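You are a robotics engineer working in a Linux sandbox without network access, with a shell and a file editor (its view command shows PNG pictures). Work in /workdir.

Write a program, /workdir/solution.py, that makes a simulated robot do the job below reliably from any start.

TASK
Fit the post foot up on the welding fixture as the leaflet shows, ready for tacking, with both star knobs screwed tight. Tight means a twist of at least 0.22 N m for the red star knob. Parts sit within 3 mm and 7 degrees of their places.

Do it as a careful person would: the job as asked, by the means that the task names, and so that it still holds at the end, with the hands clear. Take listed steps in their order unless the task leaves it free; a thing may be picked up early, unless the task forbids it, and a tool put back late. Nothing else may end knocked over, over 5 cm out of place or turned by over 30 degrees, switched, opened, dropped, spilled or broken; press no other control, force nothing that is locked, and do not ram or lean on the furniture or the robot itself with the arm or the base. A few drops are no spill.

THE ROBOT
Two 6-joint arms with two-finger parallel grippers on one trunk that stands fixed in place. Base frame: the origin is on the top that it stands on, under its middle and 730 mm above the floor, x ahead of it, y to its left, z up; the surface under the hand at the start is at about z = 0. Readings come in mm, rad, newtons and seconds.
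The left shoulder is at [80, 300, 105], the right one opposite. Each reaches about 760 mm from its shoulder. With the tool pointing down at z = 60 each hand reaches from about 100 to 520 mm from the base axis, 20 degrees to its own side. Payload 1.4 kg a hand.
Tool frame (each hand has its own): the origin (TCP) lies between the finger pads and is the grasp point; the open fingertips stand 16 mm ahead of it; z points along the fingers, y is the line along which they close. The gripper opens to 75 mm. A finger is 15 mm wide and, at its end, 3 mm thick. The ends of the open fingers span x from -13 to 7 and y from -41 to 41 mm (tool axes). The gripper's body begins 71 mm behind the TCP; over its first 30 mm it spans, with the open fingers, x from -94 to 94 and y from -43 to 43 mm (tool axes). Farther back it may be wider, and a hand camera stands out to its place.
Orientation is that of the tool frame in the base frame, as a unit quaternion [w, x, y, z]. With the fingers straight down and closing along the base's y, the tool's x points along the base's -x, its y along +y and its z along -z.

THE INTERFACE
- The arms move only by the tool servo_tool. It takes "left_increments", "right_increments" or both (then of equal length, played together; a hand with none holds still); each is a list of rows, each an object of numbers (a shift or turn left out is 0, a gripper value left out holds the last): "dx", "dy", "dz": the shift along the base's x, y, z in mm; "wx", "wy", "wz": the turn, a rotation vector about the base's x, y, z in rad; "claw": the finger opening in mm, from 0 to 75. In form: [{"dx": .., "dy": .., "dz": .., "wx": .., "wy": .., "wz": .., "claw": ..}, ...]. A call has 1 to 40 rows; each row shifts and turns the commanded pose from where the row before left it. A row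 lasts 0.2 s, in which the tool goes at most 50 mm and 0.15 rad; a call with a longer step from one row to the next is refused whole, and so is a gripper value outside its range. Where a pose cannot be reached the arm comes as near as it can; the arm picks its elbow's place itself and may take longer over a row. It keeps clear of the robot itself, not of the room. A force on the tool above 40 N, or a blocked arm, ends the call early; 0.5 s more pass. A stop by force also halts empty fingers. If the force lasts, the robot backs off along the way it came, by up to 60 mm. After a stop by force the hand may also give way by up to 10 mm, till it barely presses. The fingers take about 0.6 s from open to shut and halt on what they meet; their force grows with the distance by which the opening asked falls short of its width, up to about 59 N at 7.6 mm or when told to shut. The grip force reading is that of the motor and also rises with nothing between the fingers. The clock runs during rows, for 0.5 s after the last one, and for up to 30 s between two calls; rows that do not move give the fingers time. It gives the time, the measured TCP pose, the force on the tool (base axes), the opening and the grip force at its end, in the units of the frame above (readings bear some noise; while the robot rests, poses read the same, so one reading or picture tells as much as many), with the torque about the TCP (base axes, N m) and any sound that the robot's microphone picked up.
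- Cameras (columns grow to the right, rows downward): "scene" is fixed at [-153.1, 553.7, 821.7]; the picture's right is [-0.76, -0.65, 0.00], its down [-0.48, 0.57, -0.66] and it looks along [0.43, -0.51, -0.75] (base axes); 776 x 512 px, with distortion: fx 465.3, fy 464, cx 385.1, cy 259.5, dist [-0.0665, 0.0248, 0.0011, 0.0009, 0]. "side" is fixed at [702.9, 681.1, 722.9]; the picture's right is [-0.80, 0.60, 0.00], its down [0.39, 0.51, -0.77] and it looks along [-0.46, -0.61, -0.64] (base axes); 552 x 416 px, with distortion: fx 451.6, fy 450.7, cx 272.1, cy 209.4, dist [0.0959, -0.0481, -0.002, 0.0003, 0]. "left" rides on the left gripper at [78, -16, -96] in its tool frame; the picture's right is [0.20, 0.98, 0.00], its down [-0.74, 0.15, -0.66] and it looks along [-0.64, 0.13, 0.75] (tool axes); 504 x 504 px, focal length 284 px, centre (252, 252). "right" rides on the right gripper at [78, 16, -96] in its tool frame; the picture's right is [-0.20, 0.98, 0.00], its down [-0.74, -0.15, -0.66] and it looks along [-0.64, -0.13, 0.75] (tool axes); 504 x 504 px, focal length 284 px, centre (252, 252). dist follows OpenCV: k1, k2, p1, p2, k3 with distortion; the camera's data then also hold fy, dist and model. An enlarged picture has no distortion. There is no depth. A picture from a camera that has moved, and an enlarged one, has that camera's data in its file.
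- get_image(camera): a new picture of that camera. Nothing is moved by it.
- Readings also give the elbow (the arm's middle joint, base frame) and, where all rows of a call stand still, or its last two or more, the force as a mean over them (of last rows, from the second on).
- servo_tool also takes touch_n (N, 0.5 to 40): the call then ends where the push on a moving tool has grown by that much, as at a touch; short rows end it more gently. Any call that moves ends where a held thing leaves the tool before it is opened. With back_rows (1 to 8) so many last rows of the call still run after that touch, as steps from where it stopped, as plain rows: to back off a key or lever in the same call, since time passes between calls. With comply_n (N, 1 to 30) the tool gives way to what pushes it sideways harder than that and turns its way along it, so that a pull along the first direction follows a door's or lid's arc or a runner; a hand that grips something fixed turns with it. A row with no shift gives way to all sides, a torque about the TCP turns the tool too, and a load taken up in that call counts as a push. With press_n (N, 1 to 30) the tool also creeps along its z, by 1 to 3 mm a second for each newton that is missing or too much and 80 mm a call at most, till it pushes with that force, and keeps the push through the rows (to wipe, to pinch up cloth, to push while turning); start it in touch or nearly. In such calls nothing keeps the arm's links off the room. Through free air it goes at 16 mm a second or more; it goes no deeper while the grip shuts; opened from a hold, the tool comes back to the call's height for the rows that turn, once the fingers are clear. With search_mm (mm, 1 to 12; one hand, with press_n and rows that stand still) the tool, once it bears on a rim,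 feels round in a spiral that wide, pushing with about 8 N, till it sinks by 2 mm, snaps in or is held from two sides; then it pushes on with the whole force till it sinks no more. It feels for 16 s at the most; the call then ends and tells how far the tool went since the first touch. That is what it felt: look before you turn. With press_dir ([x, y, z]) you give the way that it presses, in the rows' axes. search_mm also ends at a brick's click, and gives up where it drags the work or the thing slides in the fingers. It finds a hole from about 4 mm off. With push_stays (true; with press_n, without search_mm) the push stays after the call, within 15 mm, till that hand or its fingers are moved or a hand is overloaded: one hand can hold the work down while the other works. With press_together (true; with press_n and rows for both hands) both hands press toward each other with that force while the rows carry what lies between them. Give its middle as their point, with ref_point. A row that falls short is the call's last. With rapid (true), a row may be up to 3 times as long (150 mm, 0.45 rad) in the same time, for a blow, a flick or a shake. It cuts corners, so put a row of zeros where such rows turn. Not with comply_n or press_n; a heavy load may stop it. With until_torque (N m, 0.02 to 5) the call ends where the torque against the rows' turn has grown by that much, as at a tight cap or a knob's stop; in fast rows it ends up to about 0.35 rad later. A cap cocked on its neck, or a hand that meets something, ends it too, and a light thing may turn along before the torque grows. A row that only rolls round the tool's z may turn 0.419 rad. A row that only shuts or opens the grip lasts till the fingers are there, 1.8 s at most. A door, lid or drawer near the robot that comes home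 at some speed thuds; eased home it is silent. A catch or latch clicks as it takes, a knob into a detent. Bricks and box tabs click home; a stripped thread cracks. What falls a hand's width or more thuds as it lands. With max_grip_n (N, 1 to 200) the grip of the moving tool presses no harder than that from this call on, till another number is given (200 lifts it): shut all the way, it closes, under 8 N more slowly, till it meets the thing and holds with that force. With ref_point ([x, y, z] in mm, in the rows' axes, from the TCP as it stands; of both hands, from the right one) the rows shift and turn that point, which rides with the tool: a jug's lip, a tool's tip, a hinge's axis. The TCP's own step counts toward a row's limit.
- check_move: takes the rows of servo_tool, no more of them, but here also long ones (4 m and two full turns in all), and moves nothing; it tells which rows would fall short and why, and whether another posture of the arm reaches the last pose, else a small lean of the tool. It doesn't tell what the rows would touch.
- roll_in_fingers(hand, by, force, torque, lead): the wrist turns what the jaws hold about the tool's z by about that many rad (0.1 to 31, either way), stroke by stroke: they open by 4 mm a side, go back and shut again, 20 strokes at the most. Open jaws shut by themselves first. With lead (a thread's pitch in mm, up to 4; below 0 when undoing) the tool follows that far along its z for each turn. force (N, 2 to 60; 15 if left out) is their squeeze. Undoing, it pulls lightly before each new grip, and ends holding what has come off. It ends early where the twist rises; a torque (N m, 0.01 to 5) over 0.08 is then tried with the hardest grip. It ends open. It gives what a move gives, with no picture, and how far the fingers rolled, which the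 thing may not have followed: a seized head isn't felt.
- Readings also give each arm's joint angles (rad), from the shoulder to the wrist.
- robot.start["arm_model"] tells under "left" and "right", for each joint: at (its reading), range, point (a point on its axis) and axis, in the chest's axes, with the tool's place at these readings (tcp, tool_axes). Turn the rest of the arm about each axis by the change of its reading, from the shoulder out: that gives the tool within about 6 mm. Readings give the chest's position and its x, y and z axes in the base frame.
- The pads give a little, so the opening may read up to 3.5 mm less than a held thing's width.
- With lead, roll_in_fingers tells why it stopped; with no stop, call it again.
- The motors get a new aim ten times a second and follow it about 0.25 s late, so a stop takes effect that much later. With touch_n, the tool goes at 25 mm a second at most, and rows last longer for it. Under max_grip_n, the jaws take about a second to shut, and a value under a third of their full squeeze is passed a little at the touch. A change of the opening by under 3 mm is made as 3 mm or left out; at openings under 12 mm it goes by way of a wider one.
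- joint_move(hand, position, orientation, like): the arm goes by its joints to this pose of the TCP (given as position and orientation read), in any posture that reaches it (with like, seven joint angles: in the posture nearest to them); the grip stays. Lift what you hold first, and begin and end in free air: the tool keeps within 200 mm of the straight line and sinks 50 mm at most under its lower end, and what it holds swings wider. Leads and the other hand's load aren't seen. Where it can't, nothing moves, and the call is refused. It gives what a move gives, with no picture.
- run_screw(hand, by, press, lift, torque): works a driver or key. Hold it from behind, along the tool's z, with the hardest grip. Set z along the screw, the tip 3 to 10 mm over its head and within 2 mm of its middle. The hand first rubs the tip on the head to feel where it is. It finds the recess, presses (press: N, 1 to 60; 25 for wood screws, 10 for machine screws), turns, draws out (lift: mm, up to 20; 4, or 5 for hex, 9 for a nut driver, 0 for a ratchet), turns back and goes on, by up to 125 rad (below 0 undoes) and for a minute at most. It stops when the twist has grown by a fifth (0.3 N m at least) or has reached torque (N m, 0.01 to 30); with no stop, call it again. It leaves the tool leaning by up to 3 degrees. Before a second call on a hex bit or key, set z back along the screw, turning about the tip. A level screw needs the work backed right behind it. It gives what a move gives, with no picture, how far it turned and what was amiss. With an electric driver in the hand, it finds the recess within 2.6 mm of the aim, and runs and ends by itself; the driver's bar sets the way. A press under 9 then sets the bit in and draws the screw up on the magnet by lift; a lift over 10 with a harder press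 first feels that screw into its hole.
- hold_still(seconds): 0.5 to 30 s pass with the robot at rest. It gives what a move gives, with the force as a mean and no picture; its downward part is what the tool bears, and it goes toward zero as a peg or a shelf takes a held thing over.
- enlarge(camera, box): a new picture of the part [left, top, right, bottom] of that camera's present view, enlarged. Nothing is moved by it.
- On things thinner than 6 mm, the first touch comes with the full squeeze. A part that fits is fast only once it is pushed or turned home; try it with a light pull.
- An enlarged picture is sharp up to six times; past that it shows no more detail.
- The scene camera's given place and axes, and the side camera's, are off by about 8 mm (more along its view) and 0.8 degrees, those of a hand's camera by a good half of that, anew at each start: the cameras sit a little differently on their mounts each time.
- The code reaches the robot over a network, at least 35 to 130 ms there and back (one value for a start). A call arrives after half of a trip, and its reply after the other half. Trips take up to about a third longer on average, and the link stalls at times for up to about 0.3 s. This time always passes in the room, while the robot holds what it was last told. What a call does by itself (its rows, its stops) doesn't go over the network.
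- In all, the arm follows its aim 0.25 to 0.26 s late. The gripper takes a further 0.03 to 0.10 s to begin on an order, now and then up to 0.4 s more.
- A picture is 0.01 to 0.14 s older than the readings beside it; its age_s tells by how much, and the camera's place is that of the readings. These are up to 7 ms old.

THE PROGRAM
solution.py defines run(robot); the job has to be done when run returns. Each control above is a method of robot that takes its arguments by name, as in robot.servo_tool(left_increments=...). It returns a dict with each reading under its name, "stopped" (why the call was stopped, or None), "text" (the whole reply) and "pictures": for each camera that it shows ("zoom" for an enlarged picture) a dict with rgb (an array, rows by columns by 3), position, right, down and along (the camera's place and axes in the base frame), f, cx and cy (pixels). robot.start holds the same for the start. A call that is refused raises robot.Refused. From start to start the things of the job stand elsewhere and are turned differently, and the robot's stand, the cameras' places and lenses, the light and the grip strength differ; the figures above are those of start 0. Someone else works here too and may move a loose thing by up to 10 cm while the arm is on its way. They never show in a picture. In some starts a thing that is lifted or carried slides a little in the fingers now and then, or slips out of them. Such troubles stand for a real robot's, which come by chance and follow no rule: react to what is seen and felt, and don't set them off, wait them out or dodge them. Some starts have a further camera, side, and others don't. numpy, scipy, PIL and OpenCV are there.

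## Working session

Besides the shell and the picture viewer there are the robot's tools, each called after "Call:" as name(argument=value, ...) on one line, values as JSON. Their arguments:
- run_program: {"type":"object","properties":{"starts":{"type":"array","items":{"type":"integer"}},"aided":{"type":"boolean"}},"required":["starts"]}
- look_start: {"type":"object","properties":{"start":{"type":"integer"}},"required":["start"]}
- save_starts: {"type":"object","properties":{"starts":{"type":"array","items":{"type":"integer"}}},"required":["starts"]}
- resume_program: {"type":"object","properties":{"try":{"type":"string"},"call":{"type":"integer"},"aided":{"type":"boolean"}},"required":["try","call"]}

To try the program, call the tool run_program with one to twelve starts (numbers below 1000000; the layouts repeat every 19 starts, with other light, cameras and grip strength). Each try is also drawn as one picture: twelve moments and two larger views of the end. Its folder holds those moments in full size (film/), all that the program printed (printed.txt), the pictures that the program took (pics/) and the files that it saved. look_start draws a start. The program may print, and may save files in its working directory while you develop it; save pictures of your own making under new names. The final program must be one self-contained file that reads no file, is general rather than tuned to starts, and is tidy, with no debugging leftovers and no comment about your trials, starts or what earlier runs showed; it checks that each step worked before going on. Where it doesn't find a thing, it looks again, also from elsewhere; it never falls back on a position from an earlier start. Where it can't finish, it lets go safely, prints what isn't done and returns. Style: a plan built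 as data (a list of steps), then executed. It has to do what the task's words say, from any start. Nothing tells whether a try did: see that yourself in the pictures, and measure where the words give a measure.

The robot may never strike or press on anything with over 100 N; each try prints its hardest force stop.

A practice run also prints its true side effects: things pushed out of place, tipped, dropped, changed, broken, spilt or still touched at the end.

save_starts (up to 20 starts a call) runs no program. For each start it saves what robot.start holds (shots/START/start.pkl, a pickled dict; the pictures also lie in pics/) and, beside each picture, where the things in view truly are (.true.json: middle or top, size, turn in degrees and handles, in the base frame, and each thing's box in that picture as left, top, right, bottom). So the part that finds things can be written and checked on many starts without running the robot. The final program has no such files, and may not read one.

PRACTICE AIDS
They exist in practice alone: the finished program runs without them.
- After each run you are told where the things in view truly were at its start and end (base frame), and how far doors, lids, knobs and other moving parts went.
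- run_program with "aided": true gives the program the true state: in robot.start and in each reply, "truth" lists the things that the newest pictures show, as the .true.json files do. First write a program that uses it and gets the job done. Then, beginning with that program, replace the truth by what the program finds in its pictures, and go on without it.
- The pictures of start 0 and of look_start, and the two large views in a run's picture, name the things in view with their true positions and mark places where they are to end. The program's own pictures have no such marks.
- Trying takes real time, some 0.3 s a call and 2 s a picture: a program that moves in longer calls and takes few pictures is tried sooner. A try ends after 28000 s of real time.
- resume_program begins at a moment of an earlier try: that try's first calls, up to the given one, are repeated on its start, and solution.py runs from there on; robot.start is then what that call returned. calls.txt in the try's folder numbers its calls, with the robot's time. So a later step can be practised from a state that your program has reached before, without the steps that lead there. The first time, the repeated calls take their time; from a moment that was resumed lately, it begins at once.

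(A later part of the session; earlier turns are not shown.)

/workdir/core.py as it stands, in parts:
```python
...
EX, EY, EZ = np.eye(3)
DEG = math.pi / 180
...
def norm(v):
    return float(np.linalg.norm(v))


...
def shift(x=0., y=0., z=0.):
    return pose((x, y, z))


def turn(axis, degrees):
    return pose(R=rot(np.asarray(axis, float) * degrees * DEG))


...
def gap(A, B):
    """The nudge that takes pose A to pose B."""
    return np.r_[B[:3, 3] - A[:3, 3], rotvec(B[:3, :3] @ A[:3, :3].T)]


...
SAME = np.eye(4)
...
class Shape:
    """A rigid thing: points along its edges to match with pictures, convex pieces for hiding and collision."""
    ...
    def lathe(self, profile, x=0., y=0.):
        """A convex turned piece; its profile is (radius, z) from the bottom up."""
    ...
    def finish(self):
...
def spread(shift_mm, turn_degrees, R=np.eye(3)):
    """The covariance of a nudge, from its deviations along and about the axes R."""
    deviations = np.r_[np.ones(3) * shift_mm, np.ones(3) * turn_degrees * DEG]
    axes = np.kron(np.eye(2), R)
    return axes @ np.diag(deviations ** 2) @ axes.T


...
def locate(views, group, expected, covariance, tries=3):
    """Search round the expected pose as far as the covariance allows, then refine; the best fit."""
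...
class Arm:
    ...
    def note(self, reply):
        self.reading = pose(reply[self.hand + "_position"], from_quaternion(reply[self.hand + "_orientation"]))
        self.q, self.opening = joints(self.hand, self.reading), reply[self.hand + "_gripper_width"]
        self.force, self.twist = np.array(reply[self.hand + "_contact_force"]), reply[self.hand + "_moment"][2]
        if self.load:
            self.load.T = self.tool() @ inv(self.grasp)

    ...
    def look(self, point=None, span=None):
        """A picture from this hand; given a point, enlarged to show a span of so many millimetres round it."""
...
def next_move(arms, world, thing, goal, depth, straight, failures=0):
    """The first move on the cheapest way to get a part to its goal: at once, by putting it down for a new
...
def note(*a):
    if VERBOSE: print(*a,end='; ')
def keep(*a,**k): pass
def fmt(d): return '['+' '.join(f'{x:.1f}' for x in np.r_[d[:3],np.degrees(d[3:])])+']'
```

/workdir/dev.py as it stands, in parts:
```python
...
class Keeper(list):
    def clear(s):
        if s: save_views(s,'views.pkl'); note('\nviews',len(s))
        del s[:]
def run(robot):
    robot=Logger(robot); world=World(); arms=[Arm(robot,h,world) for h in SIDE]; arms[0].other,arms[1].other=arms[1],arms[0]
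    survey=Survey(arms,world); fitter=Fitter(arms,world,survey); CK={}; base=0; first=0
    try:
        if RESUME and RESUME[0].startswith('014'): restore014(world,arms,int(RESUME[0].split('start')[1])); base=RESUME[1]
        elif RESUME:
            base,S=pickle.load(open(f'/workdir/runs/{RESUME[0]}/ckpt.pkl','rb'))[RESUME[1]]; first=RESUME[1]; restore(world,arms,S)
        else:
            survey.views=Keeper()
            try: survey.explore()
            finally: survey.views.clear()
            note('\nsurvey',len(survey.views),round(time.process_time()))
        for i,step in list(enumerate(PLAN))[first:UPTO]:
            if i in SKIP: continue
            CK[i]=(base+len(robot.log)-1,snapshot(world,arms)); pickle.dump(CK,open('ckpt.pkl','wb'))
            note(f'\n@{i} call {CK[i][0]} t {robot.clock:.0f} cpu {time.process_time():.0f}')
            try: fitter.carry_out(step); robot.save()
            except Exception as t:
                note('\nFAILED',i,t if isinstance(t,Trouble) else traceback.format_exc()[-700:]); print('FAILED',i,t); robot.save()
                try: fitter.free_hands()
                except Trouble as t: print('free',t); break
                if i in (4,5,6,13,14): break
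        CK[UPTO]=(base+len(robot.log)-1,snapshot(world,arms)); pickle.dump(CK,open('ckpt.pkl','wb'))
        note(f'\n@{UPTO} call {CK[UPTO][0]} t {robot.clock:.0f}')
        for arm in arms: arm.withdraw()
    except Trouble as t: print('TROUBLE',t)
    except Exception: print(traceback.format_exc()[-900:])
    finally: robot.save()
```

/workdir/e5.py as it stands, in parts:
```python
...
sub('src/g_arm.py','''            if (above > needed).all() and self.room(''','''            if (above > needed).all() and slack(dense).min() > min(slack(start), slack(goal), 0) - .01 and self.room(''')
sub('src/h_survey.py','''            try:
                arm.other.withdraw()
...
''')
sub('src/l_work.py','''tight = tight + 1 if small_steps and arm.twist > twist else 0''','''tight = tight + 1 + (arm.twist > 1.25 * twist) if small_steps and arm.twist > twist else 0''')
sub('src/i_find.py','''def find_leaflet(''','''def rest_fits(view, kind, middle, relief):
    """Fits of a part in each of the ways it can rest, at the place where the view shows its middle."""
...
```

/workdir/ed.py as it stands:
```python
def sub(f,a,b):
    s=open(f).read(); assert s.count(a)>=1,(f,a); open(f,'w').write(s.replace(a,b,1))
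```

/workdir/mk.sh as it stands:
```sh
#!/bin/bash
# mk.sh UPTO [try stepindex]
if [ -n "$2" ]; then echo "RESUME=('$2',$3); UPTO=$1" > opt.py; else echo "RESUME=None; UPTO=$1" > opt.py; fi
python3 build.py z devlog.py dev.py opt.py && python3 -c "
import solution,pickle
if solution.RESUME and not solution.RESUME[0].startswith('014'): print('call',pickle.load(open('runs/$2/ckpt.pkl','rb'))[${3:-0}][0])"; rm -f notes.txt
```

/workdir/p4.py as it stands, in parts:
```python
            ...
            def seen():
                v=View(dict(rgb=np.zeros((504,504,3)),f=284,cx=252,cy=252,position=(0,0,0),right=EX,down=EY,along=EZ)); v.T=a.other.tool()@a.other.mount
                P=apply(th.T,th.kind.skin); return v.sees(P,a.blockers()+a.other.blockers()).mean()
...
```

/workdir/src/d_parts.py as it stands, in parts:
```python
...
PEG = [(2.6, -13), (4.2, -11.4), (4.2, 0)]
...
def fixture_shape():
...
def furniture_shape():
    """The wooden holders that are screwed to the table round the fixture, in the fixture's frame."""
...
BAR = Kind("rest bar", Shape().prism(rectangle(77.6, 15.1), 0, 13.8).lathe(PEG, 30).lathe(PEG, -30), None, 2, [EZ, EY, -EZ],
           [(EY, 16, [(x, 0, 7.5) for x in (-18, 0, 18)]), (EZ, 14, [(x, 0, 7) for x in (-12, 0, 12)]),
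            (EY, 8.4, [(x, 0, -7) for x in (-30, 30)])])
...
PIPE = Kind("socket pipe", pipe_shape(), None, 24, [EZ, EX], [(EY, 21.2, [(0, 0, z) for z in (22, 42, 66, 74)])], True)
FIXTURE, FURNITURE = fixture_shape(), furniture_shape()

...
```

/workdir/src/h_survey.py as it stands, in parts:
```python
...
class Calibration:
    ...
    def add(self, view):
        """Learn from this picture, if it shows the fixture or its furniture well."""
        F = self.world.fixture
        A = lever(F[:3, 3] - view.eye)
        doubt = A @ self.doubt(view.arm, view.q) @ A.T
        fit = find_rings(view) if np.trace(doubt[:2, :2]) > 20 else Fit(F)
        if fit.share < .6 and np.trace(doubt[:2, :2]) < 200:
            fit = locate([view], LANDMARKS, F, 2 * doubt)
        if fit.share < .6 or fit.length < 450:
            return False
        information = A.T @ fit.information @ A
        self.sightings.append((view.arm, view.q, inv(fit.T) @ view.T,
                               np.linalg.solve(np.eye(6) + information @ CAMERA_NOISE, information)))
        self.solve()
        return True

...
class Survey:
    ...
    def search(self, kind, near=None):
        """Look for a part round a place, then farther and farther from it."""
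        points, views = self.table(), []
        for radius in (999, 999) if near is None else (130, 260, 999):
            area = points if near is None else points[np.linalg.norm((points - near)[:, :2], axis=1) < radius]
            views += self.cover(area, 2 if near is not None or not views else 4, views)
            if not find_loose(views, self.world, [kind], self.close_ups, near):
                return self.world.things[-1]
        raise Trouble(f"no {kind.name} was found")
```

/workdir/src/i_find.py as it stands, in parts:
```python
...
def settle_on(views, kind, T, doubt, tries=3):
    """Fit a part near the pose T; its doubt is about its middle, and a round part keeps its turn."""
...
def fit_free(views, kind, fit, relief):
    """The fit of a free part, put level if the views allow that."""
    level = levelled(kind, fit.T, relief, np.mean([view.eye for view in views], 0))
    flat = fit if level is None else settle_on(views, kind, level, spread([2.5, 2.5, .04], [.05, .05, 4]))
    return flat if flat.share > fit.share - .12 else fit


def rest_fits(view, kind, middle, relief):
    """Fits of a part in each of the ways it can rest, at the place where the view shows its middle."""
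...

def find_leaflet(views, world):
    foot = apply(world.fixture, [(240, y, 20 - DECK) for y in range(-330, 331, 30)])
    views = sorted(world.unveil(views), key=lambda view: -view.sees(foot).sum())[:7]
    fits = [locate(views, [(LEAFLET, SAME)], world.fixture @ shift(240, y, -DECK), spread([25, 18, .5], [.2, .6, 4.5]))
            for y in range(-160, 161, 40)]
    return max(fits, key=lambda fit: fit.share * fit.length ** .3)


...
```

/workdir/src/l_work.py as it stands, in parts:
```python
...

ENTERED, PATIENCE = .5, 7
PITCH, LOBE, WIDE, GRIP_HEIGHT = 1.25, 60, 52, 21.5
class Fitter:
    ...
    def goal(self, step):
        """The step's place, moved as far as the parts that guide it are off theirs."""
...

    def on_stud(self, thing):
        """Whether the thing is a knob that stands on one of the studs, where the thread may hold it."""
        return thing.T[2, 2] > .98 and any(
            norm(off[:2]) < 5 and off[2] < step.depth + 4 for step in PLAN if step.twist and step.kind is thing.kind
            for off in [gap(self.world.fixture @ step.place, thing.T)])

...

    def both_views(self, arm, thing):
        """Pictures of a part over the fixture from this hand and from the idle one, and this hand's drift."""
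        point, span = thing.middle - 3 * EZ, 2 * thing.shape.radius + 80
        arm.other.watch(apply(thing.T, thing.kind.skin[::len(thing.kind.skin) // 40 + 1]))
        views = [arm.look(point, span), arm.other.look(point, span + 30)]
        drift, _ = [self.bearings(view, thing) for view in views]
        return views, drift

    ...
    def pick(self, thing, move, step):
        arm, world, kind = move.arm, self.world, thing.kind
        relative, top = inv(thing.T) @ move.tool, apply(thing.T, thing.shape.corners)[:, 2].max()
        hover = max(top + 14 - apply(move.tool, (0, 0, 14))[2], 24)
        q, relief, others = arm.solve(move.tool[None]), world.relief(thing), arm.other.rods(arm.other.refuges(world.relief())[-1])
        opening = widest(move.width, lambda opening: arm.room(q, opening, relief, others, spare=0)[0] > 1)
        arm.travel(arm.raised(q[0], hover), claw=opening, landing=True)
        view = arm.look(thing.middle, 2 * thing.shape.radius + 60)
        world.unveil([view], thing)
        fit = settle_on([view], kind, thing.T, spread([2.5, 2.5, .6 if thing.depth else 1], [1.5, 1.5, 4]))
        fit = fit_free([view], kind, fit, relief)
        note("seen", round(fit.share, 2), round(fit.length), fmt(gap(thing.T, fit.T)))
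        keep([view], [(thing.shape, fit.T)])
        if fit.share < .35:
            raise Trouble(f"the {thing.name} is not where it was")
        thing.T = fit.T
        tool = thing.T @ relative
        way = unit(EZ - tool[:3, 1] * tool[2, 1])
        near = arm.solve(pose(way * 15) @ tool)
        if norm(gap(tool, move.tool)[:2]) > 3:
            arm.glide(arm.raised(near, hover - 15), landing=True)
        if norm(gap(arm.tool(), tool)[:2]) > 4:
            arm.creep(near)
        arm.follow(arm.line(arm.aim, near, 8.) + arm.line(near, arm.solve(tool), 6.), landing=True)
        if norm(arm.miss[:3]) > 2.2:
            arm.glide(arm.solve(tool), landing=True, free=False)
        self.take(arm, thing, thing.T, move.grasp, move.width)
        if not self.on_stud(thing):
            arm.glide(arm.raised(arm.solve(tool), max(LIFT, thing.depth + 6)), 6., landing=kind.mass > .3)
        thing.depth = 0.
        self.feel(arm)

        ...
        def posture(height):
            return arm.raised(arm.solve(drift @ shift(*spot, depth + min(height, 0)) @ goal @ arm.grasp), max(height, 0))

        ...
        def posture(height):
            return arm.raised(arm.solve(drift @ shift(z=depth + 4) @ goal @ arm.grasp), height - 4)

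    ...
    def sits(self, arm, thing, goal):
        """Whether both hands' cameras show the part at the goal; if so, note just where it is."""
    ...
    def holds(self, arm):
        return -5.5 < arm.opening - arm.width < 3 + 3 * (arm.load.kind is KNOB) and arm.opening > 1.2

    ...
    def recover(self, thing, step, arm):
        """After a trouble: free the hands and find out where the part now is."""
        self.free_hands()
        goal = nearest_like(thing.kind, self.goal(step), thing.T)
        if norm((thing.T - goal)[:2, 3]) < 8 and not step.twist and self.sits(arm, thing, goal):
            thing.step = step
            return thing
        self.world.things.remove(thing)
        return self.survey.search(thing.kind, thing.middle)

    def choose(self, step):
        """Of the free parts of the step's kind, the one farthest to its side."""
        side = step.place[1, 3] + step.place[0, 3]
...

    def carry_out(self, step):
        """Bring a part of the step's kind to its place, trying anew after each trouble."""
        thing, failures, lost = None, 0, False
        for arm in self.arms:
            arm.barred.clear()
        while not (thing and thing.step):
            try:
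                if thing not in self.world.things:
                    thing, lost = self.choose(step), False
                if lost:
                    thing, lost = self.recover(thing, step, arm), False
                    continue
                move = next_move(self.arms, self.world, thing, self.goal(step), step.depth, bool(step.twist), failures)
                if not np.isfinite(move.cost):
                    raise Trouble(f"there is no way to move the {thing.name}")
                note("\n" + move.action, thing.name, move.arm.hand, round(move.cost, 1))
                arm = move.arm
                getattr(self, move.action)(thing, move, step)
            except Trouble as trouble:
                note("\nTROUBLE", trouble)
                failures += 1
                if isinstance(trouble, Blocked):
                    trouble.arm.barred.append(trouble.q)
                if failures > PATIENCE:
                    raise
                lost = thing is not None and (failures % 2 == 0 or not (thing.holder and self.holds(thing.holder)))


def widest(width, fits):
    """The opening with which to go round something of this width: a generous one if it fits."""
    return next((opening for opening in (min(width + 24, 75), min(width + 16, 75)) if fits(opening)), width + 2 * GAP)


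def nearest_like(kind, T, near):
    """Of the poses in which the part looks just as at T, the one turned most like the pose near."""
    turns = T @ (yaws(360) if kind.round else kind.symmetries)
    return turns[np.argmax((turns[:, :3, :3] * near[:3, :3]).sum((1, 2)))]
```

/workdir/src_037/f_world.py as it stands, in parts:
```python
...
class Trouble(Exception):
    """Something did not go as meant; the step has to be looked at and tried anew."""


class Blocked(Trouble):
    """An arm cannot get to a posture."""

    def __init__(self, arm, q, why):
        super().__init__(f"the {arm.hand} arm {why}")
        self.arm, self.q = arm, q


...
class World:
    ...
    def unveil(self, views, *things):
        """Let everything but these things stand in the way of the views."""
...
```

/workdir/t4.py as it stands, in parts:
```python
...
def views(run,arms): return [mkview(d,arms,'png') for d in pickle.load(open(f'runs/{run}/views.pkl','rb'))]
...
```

```bash
cd /workdir; cat src/j_plan.py src/k_steps.py
```

```text
# ---------------------------------------------------------------- choosing grasps and moves

PAD = np.array([(x, 0, z) for z in range(-11, 14, 2) for x in range(5, -12, -2) if x > -6.5 - (14 - z) * .85], float)
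GAP, LIFT, BACK_OFF = 5., 22., 85.
PARKING_COST, PASSING_COST = 4., 9.
Move = collections.namedtuple("Move", "cost action arm tool grasp width more", defaults=[None] * 4)
SKEWS = np.array([shift(z=9) @ turn(EX, angle) @ shift(z=-9) for angle in (-24, -12, 12, 24)])


def hand_distance(hand, opening, points):
    """How far points in the tool's frame are from the hand."""
    camera = np.linalg.norm(points - apply(MOUNTS[hand], (0, 0, -12)), axis=-1) - 24
    return np.min([fingers_shape(round(opening)).distance(points), body_shape(round(opening)).distance(points), camera], 0)


@functools.lru_cache(None)
def grasps(kind):
    """The ways to hold a part: tool poses in its frame, the widths gripped, and costs that rise as the pads bear less."""
    table = []
    for axis, width, points in kind.grips:
        sides = (1,) if len(kind.symmetries) > 1 and not axis[2] else (1, -1)
        for point, side, angle, depth in itertools.product(points, sides, range(0, 360, 10), (16.5, 13, 10, 6, 1)):
            z = rot(axis * angle * DEG) @ (EX if axis[2] else -EZ)
            G = pose(point - depth * z, np.array([cross(axis * side, z), axis * side, z]).T)
            bearing = PAD[np.all([kind.shape.distance(apply(G, PAD + EY * s * (width / 2 - 1.2))) < 0 for s in (1, -1)], 0)]
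            if len(bearing) >= 9 and hand_distance("left", width + 2 * GAP, apply(inv(G), kind.skin[::3])).min() > 3:
                leverage = norm(apply(G, bearing.mean(0)) - kind.shape.middle)
                table.append((G, width, 14 / len(bearing) + 2 / bearing.std(0).max() + leverage / 60 + 2 * (depth > 14)
                              + 1.5 * (kind.round and width < 12)))
    return tuple(np.array(column) for column in zip(*table))


class Holds:
    """Ways for one arm to hold a part, each with the cost of its moves so far and the first one's tool pose and grasp."""

    def __init__(self, arm, kind, G, width, cost, first=None):
        keep = np.isfinite(cost)
        self.arm, self.kind, self.G, self.width, self.cost = arm, kind, G[keep], width[keep], cost[keep]
        self.first, self.least = None if first is None else first[keep], cost.min(initial=np.inf)

    def dearer(self, extra, first=None):
        return Holds(self.arm, self.kind, self.G, self.width, self.cost + extra, self.first if first is None else first)

    def through(self, T, rise, relief, watched=False, skew=SAME):
        """Those of them with which the part can be at the pose T, and that much above it."""
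        arm, held = self.arm, self.kind.symmetries[:, None] @ self.G
        tools = T @ held @ skew
        q, high = arm.solve(tools), arm.solve(shift(z=rise + 20) @ tools)
        tilt = np.arccos(np.clip(-tools[..., 2, 2], -1, 1))
        costs = np.where(tilt < 1.75, arm.strain(q, arm.solve(shift(z=rise) @ tools)) + tilt ** 2, np.inf)
        costs += (5 if watched else 1.5) * np.maximum(.55 + tools[..., 2, :3] @ arm.mount[:3, 2], 0)
        others = arm.other.rods(arm.other.refuges(relief)[-1])
        for width in np.unique(self.width):
            chosen = np.isfinite(costs) & (self.width == width)
            if chosen.any():
                room = arm.room(q[chosen], width + 2 * GAP, relief, others)
                above = np.nan_to_num(np.minimum(*arm.clearance(high[chosen], width + 2 * GAP, others)), nan=99)
                costs[chosen] += np.array([np.inf, 1.2, .3, 0])[room * (above > 4)]
        best, each = costs.argmin(0), np.arange(len(self.G))
        return self.dearer(costs[best, each], np.stack([tools, held], 2)[best, each] if self.first is None else None)

    def move(self, action):
        if not len(self.G):
            return Move(np.inf, action, self.arm)
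        best = self.cost.argmin()
        return Move(self.least, action, self.arm, *self.first[best], self.width[best])


def parkings(kind, world, relief):
    """Free places between the arms to put a part down, with the depth to which it goes in."""
    F = world.fixture
    slots = [(F @ step.place, step.depth) for step in PLAN if step.kind is kind and kind in (GUSSET, CHEEK, WEB)]
    places = [(T, depth) for T, depth in slots if relief.ground(T[:3, 3]) < T[2, 3] + 2]
    if kind in (BAR, POST, PIN):
        spots = [shift(x, y) @ turn(EZ, yaw) for y in range(-150, 151, 30) for x, yaw in
                 (((-60, 90), (60, 90), (-30, 0)) if kind is BAR else ((-60, 0), (60, 0)))]
        spots = [(F @ T, 13., DECK) for T in spots if np.abs(apply(T, kind.shape.corners)[:, 1]).max() < 165]
    else:
        rests = kind.rests[:2 if kind is GUSSET else 1]
        spots = [(shift(x, y) @ turn(EZ, yaw) @ rest, 0., 0.) for x in range(130, 470, 35) for y in range(-120, 121, 40)
                 for rest in rests for yaw in range(0, 360 // (len(kind.symmetries) if rest[2, 2] > .9 else 1), 45)]
    for T, depth, level in sorted(spots, key=lambda spot: max(norm(spot[0][:3, 3] - shoulder(hand)) for hand in SIDE)):
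        outline = (apply(T, kind.skin)[:, None] + np.c_[circle(6, sides=4), np.zeros(4)]).reshape(-1, 3)
        if relief.height(outline).max() < level + 6 and len(places) < (8 if kind.round else 32):
            places.append((T, depth))
    return places


MEETINGS = np.array([pose((x, 0, z), from_quaternion(q)) for x, z in ((250, 230), (330, 230), (290, 290))
                     for q in unit(np.random.default_rng(2).normal(size=(1200, 4)))])


def hands_apart(giver, A, giver_width, taker, B, taker_width):
    """How far two hands at the poses A and B stay from each other as they come and go."""
    least = np.inf
    for out_a, out_b in ((0, 0), (0, 18), (18, 0), (0, 45), (45, 0)):
        relative = inv(A @ shift(z=-out_a)) @ B @ shift(z=-out_b)
        for one, width, two, width_two, T in ((giver, giver_width, taker, taker_width, relative),
                                              (taker, taker_width, giver, giver_width, inv(relative))):
            points = apply(T, hand_points(two.hand, round(width_two + GAP))[0][::2])
            least = min(least, hand_distance(one.hand, width + GAP, points).min() - GAP / 2)
            if least < 2:
                return least
    return least


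def passing(givers, takers, relief, action):
    """The best way to pass the part in the air from one of the givers' holds to one of the takers'."""
    giver, taker, kind = givers.arm, takers.arm, givers.kind
    best, dice = Move(np.inf, action, giver), np.random.default_rng(3)
    if not len(givers.G) or not len(takers.G):
        return best
    a, b, s = (dice.integers(len(table), size=6000) for table in (givers.G, takers.G, kind.symmetries))
    a, b, s = np.unique([a, b, s], axis=1)
    A, B = givers.G[a], kind.symmetries[s] @ takers.G[b]
    costs = givers.cost[a] + takers.cost[b] + PASSING_COST
    pads = np.linalg.norm(apply(A, [(0, 0, 8)]) - apply(B, [(0, 0, 8)]), axis=2)[:, 0]
    awkward = 2 * np.maximum(dot(A[:, :3, 2], B[:, :3, 2]) + .3, 0) + np.maximum(24 - pads, 0) / 4
    tried, places = 0, MEETINGS @ pose(-kind.shape.middle)
    for i in np.argsort(costs + awkward + dice.uniform(0, 1, len(a)))[:1200]:
        widths = givers.width[a[i]], takers.width[b[i]]
        apart = hands_apart(giver, A[i], widths[0], taker, B[i], widths[1])
        if apart < 2:
            continue
        hands = (giver, places @ A[i], widths[0]), (taker, places @ B[i], widths[1])
        postures = [(arm.solve(tools), arm.solve(tools @ shift(z=-BACK_OFF))) for arm, tools, _ in hands]
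        total = costs[i] + 6 / min(apart, 12) + giver.strain(*postures[0]) + taker.strain(*postures[1])
        total += sum(1.5 * np.maximum(tools[:, :3, 2] @ [0, SIDE[arm.hand], .7] + .6, 0) for arm, tools, _ in hands)
        for m in np.argsort(total)[:3]:
            if total[m] < best.cost and all(arm.room(np.array([q[m] for q in own]), width + 2 * GAP, relief,
                                                     arm.other.rods(others[0][m])[:4]).min() == 3
                                            for (arm, _, width), own, others in zip(hands, postures, postures[::-1])):
                first = (hands[0][1][m], A[i]) if givers.first is None else givers.first[a[i]]
                best = Move(total[m], action, giver, *first, widths[0], (B[i], widths[1]))
        tried += 1
        if tried > 60:
            break
    return best


def next_move(arms, world, thing, goal, depth, straight, failures=0):
    """The first move on the cheapest way to get a part to its goal: at once, by putting it down for a new
    grasp, or by passing it from hand to hand. A straight grasp at the goal is one along the part's axis."""
    kind, holder, relief = thing.kind, thing.holder, world.relief(thing)
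    G, width, cost = grasps(kind)
    every = [Holds(arm, kind, G, width, cost + np.random.default_rng(failures).uniform(0, max(failures - 1, 0), len(G))) for arm in arms]

    def finishing(holds):
        if straight:
            rolls = np.mean(slack(holds.arm.solve(goal @ shift(z=30) @ DOWN @ yaws(72))) > .06)
            holds = holds.dearer(np.where((holds.G[:, 2, 2] > -.995) | (rolls < .25), np.inf, 40 * max(.6 - rolls, 0)))
        return holds.through(goal, depth + 8, relief, True)

    def cheapest(moves):
        return min(moves, key=lambda move: move.cost)

    def action(name):
        return name if holder else "pick"

    if holder:
        starts = [Holds(holder, kind, holder.meant[None], np.array([holder.width]), np.zeros(1))]
    else:
        starts = [holds.through(thing.T, max(LIFT, thing.depth + 6), relief) for holds in every]
        if not any(len(holds.G) for holds in starts):
            starts = [holds.through(thing.T, LIFT, relief, skew=skew).dearer(6 * abs(skew[1, 2])) for holds in every for skew in SKEWS]
    best = cheapest(finishing(holds).move(action("seat")) for holds in starts)
    if best.cost < min(holds.least for holds in starts) + PARKING_COST + 2:
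        return best
    ends, stops = [finishing(holds) for holds in every], []
    for T, sunk_in in parkings(kind, world, relief):
        arrive = cheapest(holds.through(T, sunk_in + 8, relief, True).move(action("park")) for holds in starts)
        leave = min(holds.through(T, LIFT, relief).least for holds in ends)
        stops.append((arrive._replace(more=sunk_in), leave, T, sunk_in))
        best = cheapest([best, stops[-1][0]._replace(cost=arrive.cost + leave + PARKING_COST)])
    if best.cost < min(holds.least for holds in starts) + min(holds.least for holds in ends) + PASSING_COST:
        return best
    best = cheapest([best] + [passing(givers, takers, relief, action("hand_over"))
                              for givers in starts for takers in ends if takers.arm is not givers.arm])
    if np.isfinite(best.cost):
        return best
    for _, leave, T, sunk_in in sorted(stops, key=lambda stop: stop[1])[:2]:
        for givers in starts:
            takers = every[arms.index(givers.arm.other)].through(T, sunk_in + 8, relief, True).dearer(leave + PARKING_COST)
            best = cheapest([best, passing(givers, takers, relief, action("hand_over"))])
    for arrive, _, T, _ in sorted(stops, key=lambda stop: stop[0].cost)[:4]:
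        for holds, takers in zip(every, ends[::-1]):
            onward = passing(holds.through(T, LIFT, relief), takers, relief, "pick")
            best = cheapest([best, arrive._replace(cost=arrive.cost + PARKING_COST + onward.cost)])
    return best


# ---------------------------------------------------------------- the plan

class Step:
    """A part's place on the fixture, how far it slides down into it, the kinds of parts that guide it there,
    and the twist to which it is screwed."""

    def __init__(self, kind, x, y, z, yaw=0, depth=13., guides=(), twist=0.):
        self.kind, self.place = kind, shift(x, y, z) @ turn(EZ, yaw)
        self.depth, self.guides, self.twist = depth, guides, twist
        self.name = f"the {kind.name} at ({x}, {y})"


PLAN = [
    Step(BAR, 0, 30, 0), Step(BAR, 0, -30, 0),
    Step(POST, 0, 120, 0), Step(POST, 0, -120, 0),
    Step(PIN, 0, 60, 0), Step(PIN, 0, -60, 0),
    Step(SOLE, 0, 0, 14, depth=18.),
    Step(STRAP, 0, 90, 22, depth=20.), Step(STRAP, 0, -90, 22, yaw=180, depth=20.),
    Step(KNOB, 0, 90, 34, depth=8., twist=.42), Step(KNOB, 0, -90, 34, depth=8., twist=.42),
    Step(GUSSET, 0, 35, 22, yaw=180, depth=7., guides=(SOLE,)), Step(GUSSET, 0, -35, 22, depth=7., guides=(SOLE,)),
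    Step(CHEEK, 15, 0, 22, depth=7., guides=(SOLE,)), Step(CHEEK, -15, 0, 22, depth=7., guides=(SOLE,)),
    Step(WEB, 0, 17, 22, yaw=90, depth=50., guides=(CHEEK,)), Step(WEB, 0, -17, 22, yaw=90, depth=50., guides=(CHEEK,)),
    Step(CROWN, 0, 0, 72, depth=9., guides=(WEB,)),
    Step(PIPE, 0, 0, 22, depth=56., guides=(CROWN,)),
]
```

```bash
cd /workdir; cat t9.py; echo -----; cat t11.py; echo -----; cat devlog.py; echo -----; cat nb.py; echo ----; cat ed.py; cat stub.py; cat kv.py
```

```text
from t3 import *
import glob,re,time
for run in sorted(glob.glob('runs/03[47]_start*')):
    K=pickle.load(open(f'{run}/kept.pkl','rb')); _,arms=newworld(); out=[]
    for sh,i in re.findall(r'seen ([\d.]+) [^;]*; #(\d+)',open(run+'/notes.txt').read()):
        i=int(i); d=K[i]; nm,T=d['item'][0]; kind=KINDS[nm]
        if len(kind.rests)<2 or float(sh)<.35 or kind is GUSSET and abs(T[2,2])>.9: continue
        v=mkview(dict(d,file=f'{run}/raw{i:03d}.png'),arms); w=world_of(d)
        t=min([t for t in w.things if t.kind is kind],key=lambda t:norm(t.T[:3,3]-T[:3,3])); w.unveil([v],t); relief=w.relief(t)
        f0=settle_on([v],kind,T,spread(.5,.5)); m=lambda f:f.share+.08*math.log(f.length+1)
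        F=list(rest_fits(v,kind,apply(T,kind.shape.middle),relief))
        same=lambda f: abs(f.T[2,2]-T[2,2])<.5 or kind.name in('clamp strap','socket pipe') and abs(f.T[2,2]+T[2,2])<.5
        b=max(F,key=m); o=max([f for f in F if not same(f)],key=m,default=b)
        if m(o)>m(f0)-.1 or kind is BAR or m(b)>m(f0)+.04: out.append(f'{i}:{nm.split()[1]} {T[2,2]:.1f} {f0.share:.2f} other{m(o)-m(f0):+.2f} best{m(b)-m(f0):+.2f}')
    print(run[5:],' | '.join(out),flush=True)
-----
from kv import *
import glob
PEGS=Shape().lathe(PEG,30).lathe(PEG,-30).finish(); OVER=shift(z=14)@turn(EX,180)
res=[]
for run in sorted(glob.glob('runs/037_start*'))+sorted(glob.glob('runs/034_start*')):
    K=pickle.load(open(f'{run}/kept.pkl','rb')); w,arms=newworld(); out=[]
    for i,d in enumerate(K):
        if not d['item'] or d['item'][0][0]!='rest bar': continue
        T=d['item'][0][1]
        if abs(T[2,2])<.9: continue
        v=mkview(dict(d,file=f'{run}/raw{i:03d}.png'),arms)
        if v.scale(T[:3,3])<2 : continue
        P=T@OVER if T[2,2]>0 else T
        f=locate([v],[(PEGS,SAME)],P,spread(1.2,1.))
        out.append(f'{i}{"^" if T[2,2]<0 else ""}:{f.share:.2f}'.replace('0.','.'))
    print(run[5:],*out)
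-----

import pickle
NOTES=open('notes.txt','w'); KEPT=[]
def note(*a): print(*a,end='; ',file=NOTES,flush=True)
def fmt(d): return '['+' '.join(f'{x:.1f}' for x in np.r_[d[:3],np.degrees(d[3:])])+']'
def keep(views,items,**more):
    for v in views:
        im=(255*(v.rgb/255.)**.7).astype(np.uint8)
        for shape,T in items:
            o=Outline(v,[(shape,SAME)],T,5000)
            if len(o.points):
                uv,n,l=o.project(T); off,w=v.peaks(uv,n,2); hit=(w*np.exp(-.5*(off/1.2)**2)).max(1)
                for p,h in zip(uv,hit): cv2.circle(im,tuple(int(x) for x in np.round(p*16)),12,(0,255,0) if h>.4 else (255,0,255),-1,cv2.LINE_AA,4)
        cv2.imwrite(f'fit{len(KEPT):03d}.jpg',im[:,:,::-1]); note(f'#{len(KEPT)}')
        KEPT.append(dict(more,steps=[t.step and PLAN.index(t.step) for t in v.arm.world.things],F=v.arm.world.fixture,raw=cv2.imwrite(f'raw{len(KEPT):03d}.png',v.rgb),f=v.f,c=v.centre,T=v.T,hand=v.arm.hand,q=v.q,oq=v.other_q,op=v.opening,oop=v.other_opening,
             things=[(t.name,t.T,t.holder and t.holder.hand) for t in v.arm.world.things],item=[(next((t.name for t in v.arm.world.things if t.shape is s),None),T) for s,T in items],errors=(v.arm.errors,v.arm.other.errors)))
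class Logger:
    def __init__(s,robot):
        s.clock=0; s._r=robot; s.start=robot.start; s.Refused=robot.Refused; s.log=[('start',{},{k:v for k,v in robot.start.items() if k!='pictures'})]
    def __getattr__(s,n):
        f=getattr(s._r,n)
        def g(**k):
            r=f(**k); s.log.append((n,k,{a:b for a,b in r.items() if a!='pictures'}))
            s.clock=r.get('clock',s.clock)
            if r.get('stopped'): note('STOP',r['stopped'])
            return r
        return g
    def save(s):
        pickle.dump(s.log,open('log.pkl','wb')); pickle.dump(KEPT,open('kept.pkl','wb'))
np.set_printoptions(linewidth=200,suppress=True)
-----
import re,sys
# brief notes: per move only dips count and odd values
for run in sys.argv[1:]:
    print('==',run); out=''
    for l in open(f'runs/{run}/notes.txt').read().split('\n')[1:]:
        if l.startswith('@'): out+='\n'+' '.join(l.split()[:1]+l.split()[4:5]).strip(';')+': '; continue
        if l.startswith(('TROUBLE','FAILED')): out+='!!'+l.split(';')[0][8:].replace('the ','')+' '+' '.join(re.findall(r'found [^;]*',l))+' | '; continue
        w=l.split(';')[0].split()
        if not w or w[0] not in('pick','seat','park','hand_over'): continue
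        s=f'{w[0]} {w[-2][0]}{w[-1]}'
        for key in ('seen','load','other','sits'):
            v=re.findall(key+r' ([\d.]+)',l)
            if v: s+=f' {key[:2]}'+'/'.join(x[1:] for x in v)
        if 'dip' in l: s+=f' d{l.count("dip ")}'
        if 'STOP' in l and 'sweep' not in l: s+=' STOP'
        if 'sweep' in l: s+=' tw '+' '.join(re.findall(r'\d+:[-\d.]+',l)[-1:])
        out+=s+' | '
    print(out.strip())
----
def sub(f,a,b):
    s=open(f).read(); assert s.count(a)>=1,(f,a); open(f,'w').write(s.replace(a,b,1))

VERBOSE=0
def note(*a):
    if VERBOSE: print(*a,end='; ')
def keep(*a,**k): pass
def fmt(d): return '['+' '.join(f'{x:.1f}' for x in np.r_[d[:3],np.degrees(d[3:])])+']'
from dbg import *
KINDS={k.name:k for k in (BAR,POST,PIN,SOLE,STRAP,KNOB,GUSSET,CHEEK,WEB,CROWN,PIPE)}
class R0: start=pickle.load(open('shots/0/start.pkl','rb'))
def mkview(d,arms,key='jpg'):
    T=d['T']; v=View(dict(rgb=cv2.imdecode(d[key],1) if key in d else cv2.imread(d['file']),f=d['f'],cx=d['c'][0]+.5,cy=d['c'][1]+.5,position=T[:3,3],right=T[:3,0],down=T[:3,1],along=T[:3,2]))
    a=arms[d['hand']=='right']
    if 'errors' in d: a.set_errors(d['errors'][0]); a.other.set_errors(d['errors'][1])
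    a.q,a.other.q,a.opening,a.other.opening=d['q'],d['oq'],d['op'],d['oop']
    v.arm=a; v.q=d['q']; v.hands=v.blockers=a.blockers()+a.other.blockers(6); v.d=d; return v
def newworld():
    w=World(); arms=[Arm(R0,h,w) for h in SIDE]; arms[0].other,arms[1].other=arms[1],arms[0]; return w,arms
def kept(run,ids=None):
    K=pickle.load(open(f'runs/{run}/kept.pkl','rb')); w,arms=newworld()
    return [mkview(dict(K[i],file=f'runs/{run}/raw{i:03d}.png'),arms) for i in (range(len(K)) if ids is None else ids)]
```

```bash
cd /workdir; cat p6.py; echo -----; cat p4.py; nproc; free -m; df -h /workdir | tail -1; ls runs | tail -30
```

```text
# mock run of the Fitter: ideal robot, ideal vision
import sys,os,time
from r2 import *
import core
core.note=lambda *a:None
def quat(R): v=rotvec(R); a=norm(v); return np.r_[np.cos(a/2),unit(v)*np.sin(a/2)]
class Rob:
    Refused=KeyError
    def __init__(s,arms): s.arms=arms; s.T={a.hand:a.reading for a in arms}; s.op={a.hand:75. for a in arms}; s.n=0; s.tw=0
    def reply(s):
        r=dict(stopped=None,text='')
        for h in SIDE: r.update({h+'_position':s.T[h][:3,3],h+'_orientation':quat(s.T[h][:3,:3]),h+'_gripper_width':s.op[h],h+'_contact_force':[0,0,0],h+'_moment':[0,0,s.tw]})
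        return r
    def servo_tool(s,**k):
        s.n+=1
        for a in s.arms:
            for row in k.get(a.hand+'_increments',[]):
                s.T[a.hand]=nudge(s.T[a.hand],np.array([row.get(x,0) for x in ROW_KEYS],float))
                if 'claw' in row: s.op[a.hand]=row['claw'] or sys._getframe(3).f_locals.get('width',31)-1
            if k.get(a.hand+'_increments') and sys._getframe(2).f_code.co_name=='send': s.T[a.hand]=a.command
        if 'until_torque' in k or .2<s.tw<1: s.tw+=.03
        return s.reply()
    def get_image(s,camera,box=None): return dict(pictures={'a':dict(rgb=np.zeros((504,504,3)),f=284,cx=252,cy=252,position=(0,0,0),right=EX,down=EY,along=EZ)})
    enlarge=get_image
def ideal(T): f=Fit(T,.8,500); f.surprise=0; return f
core.settle_on=lambda v,k,T,*a: ideal(T)
core.locate=lambda v,g,T,*a: ideal(T)
old=Fitter.catches
def catches(s,arm,tw): arm.robot.tw=0; old(s,arm,tw); return True
Fitter.catches=catches
for s in eval(sys.argv[1]):
    w,arms,_=state(f'034_start{s}',0); rob=Rob(arms); F=Fitter(arms,w,Survey(arms,w))
    for a in arms: a.robot=rob
    core.note=lambda *a: print(*a) if 'TROUBLE' in str(a[0]) else None
    t=time.time()
    th=F.choose(PLAN[0]); m=next_move(arms,w,th,F.goal(PLAN[0]),13,False); F.pick(th,m,PLAN[0]); m=next_move(arms,w,th,F.goal(PLAN[0]),13,False)
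    if m.action=='hand_over': F.hand_over(th,m,PLAN[0])
    F.free_hands(); print(th.middle.round(),th.T[:3,2].round(2),time.time()-t)
    for step in PLAN: F.carry_out(step); print(rob.n,end=' ')
    for a in arms: a.withdraw()
    print(time.time()-t)
-----
# kinematic dry run of all moves incl. routes
import sys,os,time
from r2 import *
import sv,core
def setup(s):
    for r in ('034','033'):
        if os.path.exists(f'runs/{r}_start{s}/ckpt.pkl'):
            w,arms,_=state(f'{r}_start{s}',0); return w,arms
    run=f'runs/014_start{s}'; D,V,w,arms=sv.load(run); w.set_fixture(D['F']); w.unseen=60
    for n,T in pickle.load(open(run+'/found.pkl','rb')):
        t=w.add(LEAFLET,T,name=n) if n=='leaflet' else w.add(KINDS[n].shape,T,KINDS[n])
        if t.kind in (CHEEK,WEB,GUSSET): t.depth=12.
    return w,arms
LOG=[]
def send(self,path,claw=None,**o):
    assert np.isfinite(path).all()
    P=np.array(path); own,oth=self.clearance(P,claw or self.opening,self.other.rods()); LOG.append((own.min(),oth.min(),len(path)))
    self.command=self.reading=forward(self.hand,path[-1]); self.q=path[-1]
    if claw is not None: self.opening=claw
    if self.load: self.load.T=self.tool()@inv(self.grasp)
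Arm.send=send
def tilt(T): return int(np.degrees(np.arccos(np.clip(-T[2,2],-1,1)))*np.sign(-T[2,0]+1e-9))
def play(w,arms,th,step):
    goal=w.fixture@step.place; out=''; del LOG[:]
    for k in range(8):
        m=next_move(arms,w,th,goal,step.depth,bool(step.twist))
        if not np.isfinite(m.cost): raise Trouble('NONE')
        a=m.arm; out+=f' {m.action[:2]}{a.hand[0].upper()}{tilt(m.tool)}'+(f'({m.cost:.1f})' if k==0 else '')
        if m.action=='pick':
            top=apply(th.T,th.shape.corners)[:,2].max(); hover=max(top+14-apply(m.tool,(0,0,14))[2],24); q=a.solve(m.tool[None]); rel=w.relief(th)
            op=widest(m.width,lambda o:a.room(q,o,rel,a.other.rods(a.other.refuges(w.relief())[-1]),spare=0)[0]>1)
            if op<min(m.width+24,75): out+=f'o{op-m.width:.0f}'
            a.travel(a.raised(q[0],hover),claw=op); a.glide(q[0]); th.holder=a; a.load=th; a.meant=a.grasp=m.grasp; a.width=a.opening=m.width
            a.glide(a.raised(q[0],max(LIFT,th.depth+6)))
        elif m.action=='hand_over':
            t=a.other; g,wd=m.more; place,back=m.tool@inv(a.meant),shift(z=-BACK_OFF)
            op=widest(wd,lambda o:hands_apart(a,a.meant,a.width,t,g,o-2*GAP)>3); out+=f'o{op-wd:.0f}'
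            t.withdraw(); a.travel(a.solve(m.tool@back)); t.travel(t.solve(place@g@back),claw=op); n=len(LOG); a.glide(a.solve(m.tool)); t.glide(t.solve(place@g))
            a.load=None; t.load=th; th.holder=t; t.meant=t.grasp=g; t.width=t.opening=wd; a.glide(a.solve(m.tool@back)); t.glide(t.solve(place@g@back)); del LOG[n:]; a.withdraw()
        else:
            T=m.tool@inv(a.meant); d=step.depth if m.action=='seat' else m.more
            q=a.solve(shift(z=d+4)@m.tool); a.travel(a.raised(q,13)); a.glide(a.raised(q,6)); q0=a.other.aim; a.other.watch(apply(th.T,th.kind.skin[::5])); q1=a.other.aim
            def seen():
                v=View(dict(rgb=np.zeros((504,504,3)),f=284,cx=252,cy=252,position=(0,0,0),right=EX,down=EY,along=EZ)); v.T=a.other.tool()@a.other.mount
                P=apply(th.T,th.kind.skin); return v.sees(P,a.blockers()+a.other.blockers()).mean()
            if seen()<.6: out+=f'v{seen():.1f}'
            a.glide(a.solve(m.tool)); th.T=T; th.holder=a.load=None; th.depth=d; a.opening+=10; a.glide(a.raised(a.aim,35)); a.other.watch(apply(th.T,th.kind.skin[::5]))
            out+='w'*int(np.abs(q1-q0).max()>.01)+'W'*int(np.abs(a.other.aim-q1).max()>.01)
            if m.action=='seat':
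                X=np.array(LOG); 
                return out+(f' own{X[:,0].min():.0f}' if X[:,0].min()<6 else '')+(f' oth{X[:,1].min():.0f}' if X[:,1].min()<10 else '')
    return out+' LOOP'
if __name__=='__main__':
    for s in eval(sys.argv[1]):
        w,arms=setup(s); t=time.time(); res=[]; F=Fitter(arms,w,None)
        for a in arms: a.send([a.home],75)
        for step in PLAN:
            th=F.choose(step)
            try: r=play(w,arms,th,step)
            except Trouble as e:
                r=' !!!'+str(e); th.holder=None; th.T=w.fixture@step.place
                for a in arms: a.load=None; a.send([a.home],75)
            res.append(step.kind.name.replace(' plate','').split()[-1]+r); th.step=step
        print(s,round(time.time()-t),'|'.join(res),flush=True)
2
               total        used        free      shared  buff/cache   available
Mem:            3984         372        3281          13         572        3612
Swap:              0           0           0
/dev/vda        252G  4.7G   77G   6% /
033_start12
033_start14
033_start2
033_start4
033_start6
034_start1
034_start11
034_start15
034_start2
034_start3
034_start4
034_start5
034_start7
034_start8
034_start9
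035_start0
035_start1
036_start10
037_start0
037_start10
037_start12
037_start13
037_start14
037_start16
037_start17
037_start18
037_start4
037_start6
038_start0
038_start1
```

```bash
cd /workdir; cp -r src src_038; cat > e1.py <<'EOF'
from ed import sub
f='src/l_work.py'
sub(f,'''        view = arm.look(thing.middle, 2 * thing.shape.radius + 60)
        world.unveil([view], thing)
        fit = settle_on([view], kind, thing.T, spread([2.5, 2.5, .6 if thing.depth else 1], [1.5, 1.5, 4]))
        fit = fit_free([view], kind, fit, relief)
        note("seen", round(fit.share, 2), round(fit.length), fmt(gap(thing.T, fit.T)))
        keep([view], [(thing.shape, fit.T)])
        if fit.share < .35:
            raise Trouble(f"the {thing.name} is not where it was")
        thing.T = fit.T
        tool = thing.T @ relative
''','''        if not self.see_free(arm, thing, relief):
            return
        tool = thing.T @ relative
''')
sub(f,'''    def both_views(self, arm, thing):''','''    def see_free(self, arm, thing, relief):
        """Measure from above how a free part lies; whether that is about as it was thought to."""
        kind, view = thing.kind, arm.look(thing.middle, 2 * thing.shape.radius + 60)

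        def worth(fit):
            wrong_way_up = kind is BAR and abs(fit.T[2, 2]) > .9 and pegs_up(view, fit.T) != (fit.T[2, 2] < 0)
            return fit.share + .08 * math.log(fit.length + 1) + .06 * (fit is fits[0]) - .3 * wrong_way_up

        self.world.unveil([view], thing)
        expected = settle_on([view], kind, thing.T, spread([2.5, 2.5, .6 if thing.depth else 1], [1.5, 1.5, 4]))
        fits = [fit_free([view], kind, expected, relief)]
        if len(kind.rests) > 1 and not thing.depth:
            fits += [fit for fit in rest_fits(view, kind, thing.middle, relief) if fit.share > .5]
        fit = max(fits, key=worth)
        T = fit.T if fit is fits[0] else nearest_like(kind, fit.T, thing.T)
        note("seen", round(fit.share, 2), round(fit.length), fmt(gap(thing.T, T)), *(["OTHER", round(fits[0].share, 2)] * (fit is not fits[0])))
        keep([view], [(thing.shape, T)])
        if fit.share < .35:
            raise Trouble(f"the {thing.name} is not where it was")
        off, thing.T = gap(thing.T, T), T
        return norm(off[:3]) < 12 and norm(off[3:]) < 20 * DEG

    def both_views(self, arm, thing):''')
sub(f,'''        arm, world, kind = move.arm, self.world, thing.kind
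        relative''','''        arm, world = move.arm, self.world
        relative''')
sub(f,'landing=kind.mass > .3)','landing=thing.kind.mass > .3)')
sub(f,'''            return False
        thing.T = settle_on(views''','''            return False
        if thing.kind is BAR and pegs_up(views[0], fit.T):
            note("PEGS UP")
            return False
        thing.T = settle_on(views''')
a=open(f).read(); i=a.index('    def carry_out'); j=a.index('def widest')
open(f,'w').write(a[:i]+'''    def carry_out(self, step):
        """Bring a part of the step's kind to its place, trying anew after each trouble."""
        thing, lost, failures, patience, why = None, False, 0, PATIENCE, "no move led to the goal"
        for arm in self.arms:
            arm.barred.clear()
        while not (thing and thing.step):
            if patience < 0:
                raise Trouble(why)
            try:
                if thing not in self.world.things:
                    thing, lost = self.choose(step), False
                if lost:
                    thing, lost = self.recover(thing, step, arm), False
                    continue
                move = next_move(self.arms, self.world, thing, self.goal(step), step.depth, bool(step.twist), failures)
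                if not np.isfinite(move.cost):
                    raise Trouble(f"there is no way to move the {thing.name}")
                note("\\n" + move.action, thing.name, move.arm.hand, round(move.cost, 1))
                arm, patience = move.arm, patience - .2
                getattr(self, move.action)(thing, move, step)
            except (Trouble, ValueError) as trouble:
                note("\\nTROUBLE", trouble if isinstance(trouble, Trouble) else __import__("traceback").format_exc()[-500:])
                failures, patience, why = failures + 1, patience - getattr(trouble, "weight", 1), str(trouble)
                blocked = isinstance(trouble, Blocked)
                if blocked:
                    trouble.arm.barred.append(trouble.q)
                if thing and thing.holder:
                    lost = failures % 2 == 0 or not self.holds(thing.holder)
                else:
                    lost = lost or not blocked or bool(thing) and self.at_goal(thing, step)


'''+a[j:])
sub(f,'''        goal = nearest_like(thing.kind, self.goal(step), thing.T)
        if norm((thing.T - goal)[:2, 3]) < 8 and not step.twist and self.sits(arm, thing, goal):''','''        goal = nearest_like(thing.kind, self.goal(step), thing.T)
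        if self.at_goal(thing, step) and not step.twist and self.sits(arm, thing, goal):''')
sub(f,'''    def on_stud(self, thing):''','''    def at_goal(self, thing, step):
        return norm((thing.T - self.goal(step))[:2, 3]) < 8

    def on_stud(self, thing):''')
sub(f,'ENTERED, PATIENCE = .5, 7','ENTERED, PATIENCE = .5, 12')
f='src/f_world.py'
sub(f,'''tried anew."""

''','''tried anew."""
    weight = 1


class Missing(Trouble):
    """A part is nowhere to be seen."""
    weight = 4

''')
sub(f,'''    """An arm cannot get to a posture."""
''','''    """An arm cannot get to a posture."""
    weight = .4
''')
sub('src/h_survey.py','raise Trouble(f"no {kind.name} was found")','raise Missing(f"no {kind.name} was found")')
f='src/i_find.py'
sub(f,'''def find_leaflet(''','''def pegs_up(view, T):
    """Whether a near view shows pegs standing on top of a bar that lies level at the pose T."""
    return locate([view], [(PEGS, SAME)], T @ shift(z=14) @ turn(EX, 180) if T[2, 2] > 0 else T, spread(1.2, 1.)).share > .39


def find_leaflet(''')
sub('src/d_parts.py','FIXTURE, FURNITURE = fixture_shape(), furniture_shape()','FIXTURE, FURNITURE, PEGS = fixture_shape(), furniture_shape(), Shape().lathe(PEG, 30).lathe(PEG, -30).finish()')
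sub('dev.py','if i in (4,5,6,13,14): break','break')
EOF
python3 e1.py; python3 build.py z; time python3 p6.py "[9]"; python3 -m pyflakes --version
```

```text
[170. -25.  16.] [ 0. -0.  1.] 3.4081621170043945

TROUBLE the rest bar does not sit in its place

TROUBLE the rest bar does not sit in its place

TROUBLE the rest bar does not sit in its place

TROUBLE the rest bar does not sit in its place

TROUBLE the rest bar does not sit in its place

TROUBLE the rest bar does not sit in its place

TROUBLE the rest bar does not sit in its placeTraceback (most recent call last):
  File "/workdir/p6.py", line 39, in <module>
    for step in PLAN: F.carry_out(step); print(rob.n,end=' ')
                      ~~~~~~~~~~~^^^^^^
  File "/workdir/core.py", line 2380, in carry_out
    raise Trouble(why)
core.Trouble: the rest bar does not sit in its place

real	1m25.602s
user	1m28.757s
sys	0m0.120s
python3.13: No module named pyflakes
```

```bash
cd /workdir; sed -i 's/^old=Fitter.catches/core.pegs_up=lambda v,T: T[2,2]<0\nold=Fitter.catches/' p6.py; time python3 p6.py "[9]"; time python3 p4.py "[4,14]"
```

```text
[170. -25.  16.] [ 0. -0.  1.] 4.149702787399292
34 44 54 65 78 90 102 126 149 195 242 254 265 276 288 298 309 321 331 23.235508918762207
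4 18 bar piL12(2.7) seL0w|bar piL49(9.6)o10 seL50|post piL9(1.4) seL10|post piL-10(1.7) seL-10v0.3w|pin piL9(2.0) seL10w|pin piL9(2.2) seL10|sole piR9(1.4) seR10w|strap piL26(13.5)o10 paL29w piL-10 seL-10w|strap piL-19(8.2) paL-19v0.5w piR10 seR10w|knob piL0(1.5)o16 seL0w|knob piL0(2.1) seL0w|gusset piR19(1.6) seR19v0.0w|gusset piR10(1.2) seR10v0.4W|cheek piR19(1.7) seR19v0.1w|cheek piR9(1.6) seR10v0.6w|web piR20(2.0) seR19v0.5w|web piR20(2.1) seR19v0.5W|crown piR20(2.6) seR19v0.3|pipe piL19(2.4) seL19w
real	0m24.081s
user	0m23.771s
sys	0m0.211s
Traceback (most recent call last):
  File "/workdir/p4.py", line 55, in <module>
    w,arms=setup(s); t=time.time(); res=[]; F=Fitter(arms,w,None)
           ~~~~~^^^
  File "/workdir/p4.py", line 9, in setup
    run=f'runs/014_start{s}'; D,V,w,arms=sv.load(run); w.set_fixture(D['F']); w.unseen=60
                                         ~~~~~~~^^^^^
  File "/workdir/sv.py", line 3, in load
    D=pickle.load(open(run+'/survey.pkl','rb')); s=int(run.split('start')[-1])%19
                  ~~~~^^^^^^^^^^^^^^^^^^^^^^^^
FileNotFoundError: [Errno 2] No such file or directory: 'runs/014_start14/survey.pkl'

real	0m18.429s
user	0m18.264s
sys	0m0.158s
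```

```bash
cd /workdir; sed -i "s/for r in ('034','033'):/for r in ('037','034','033'):/" p4.py; ./mk.sh 19
```

```text
(no output)
```

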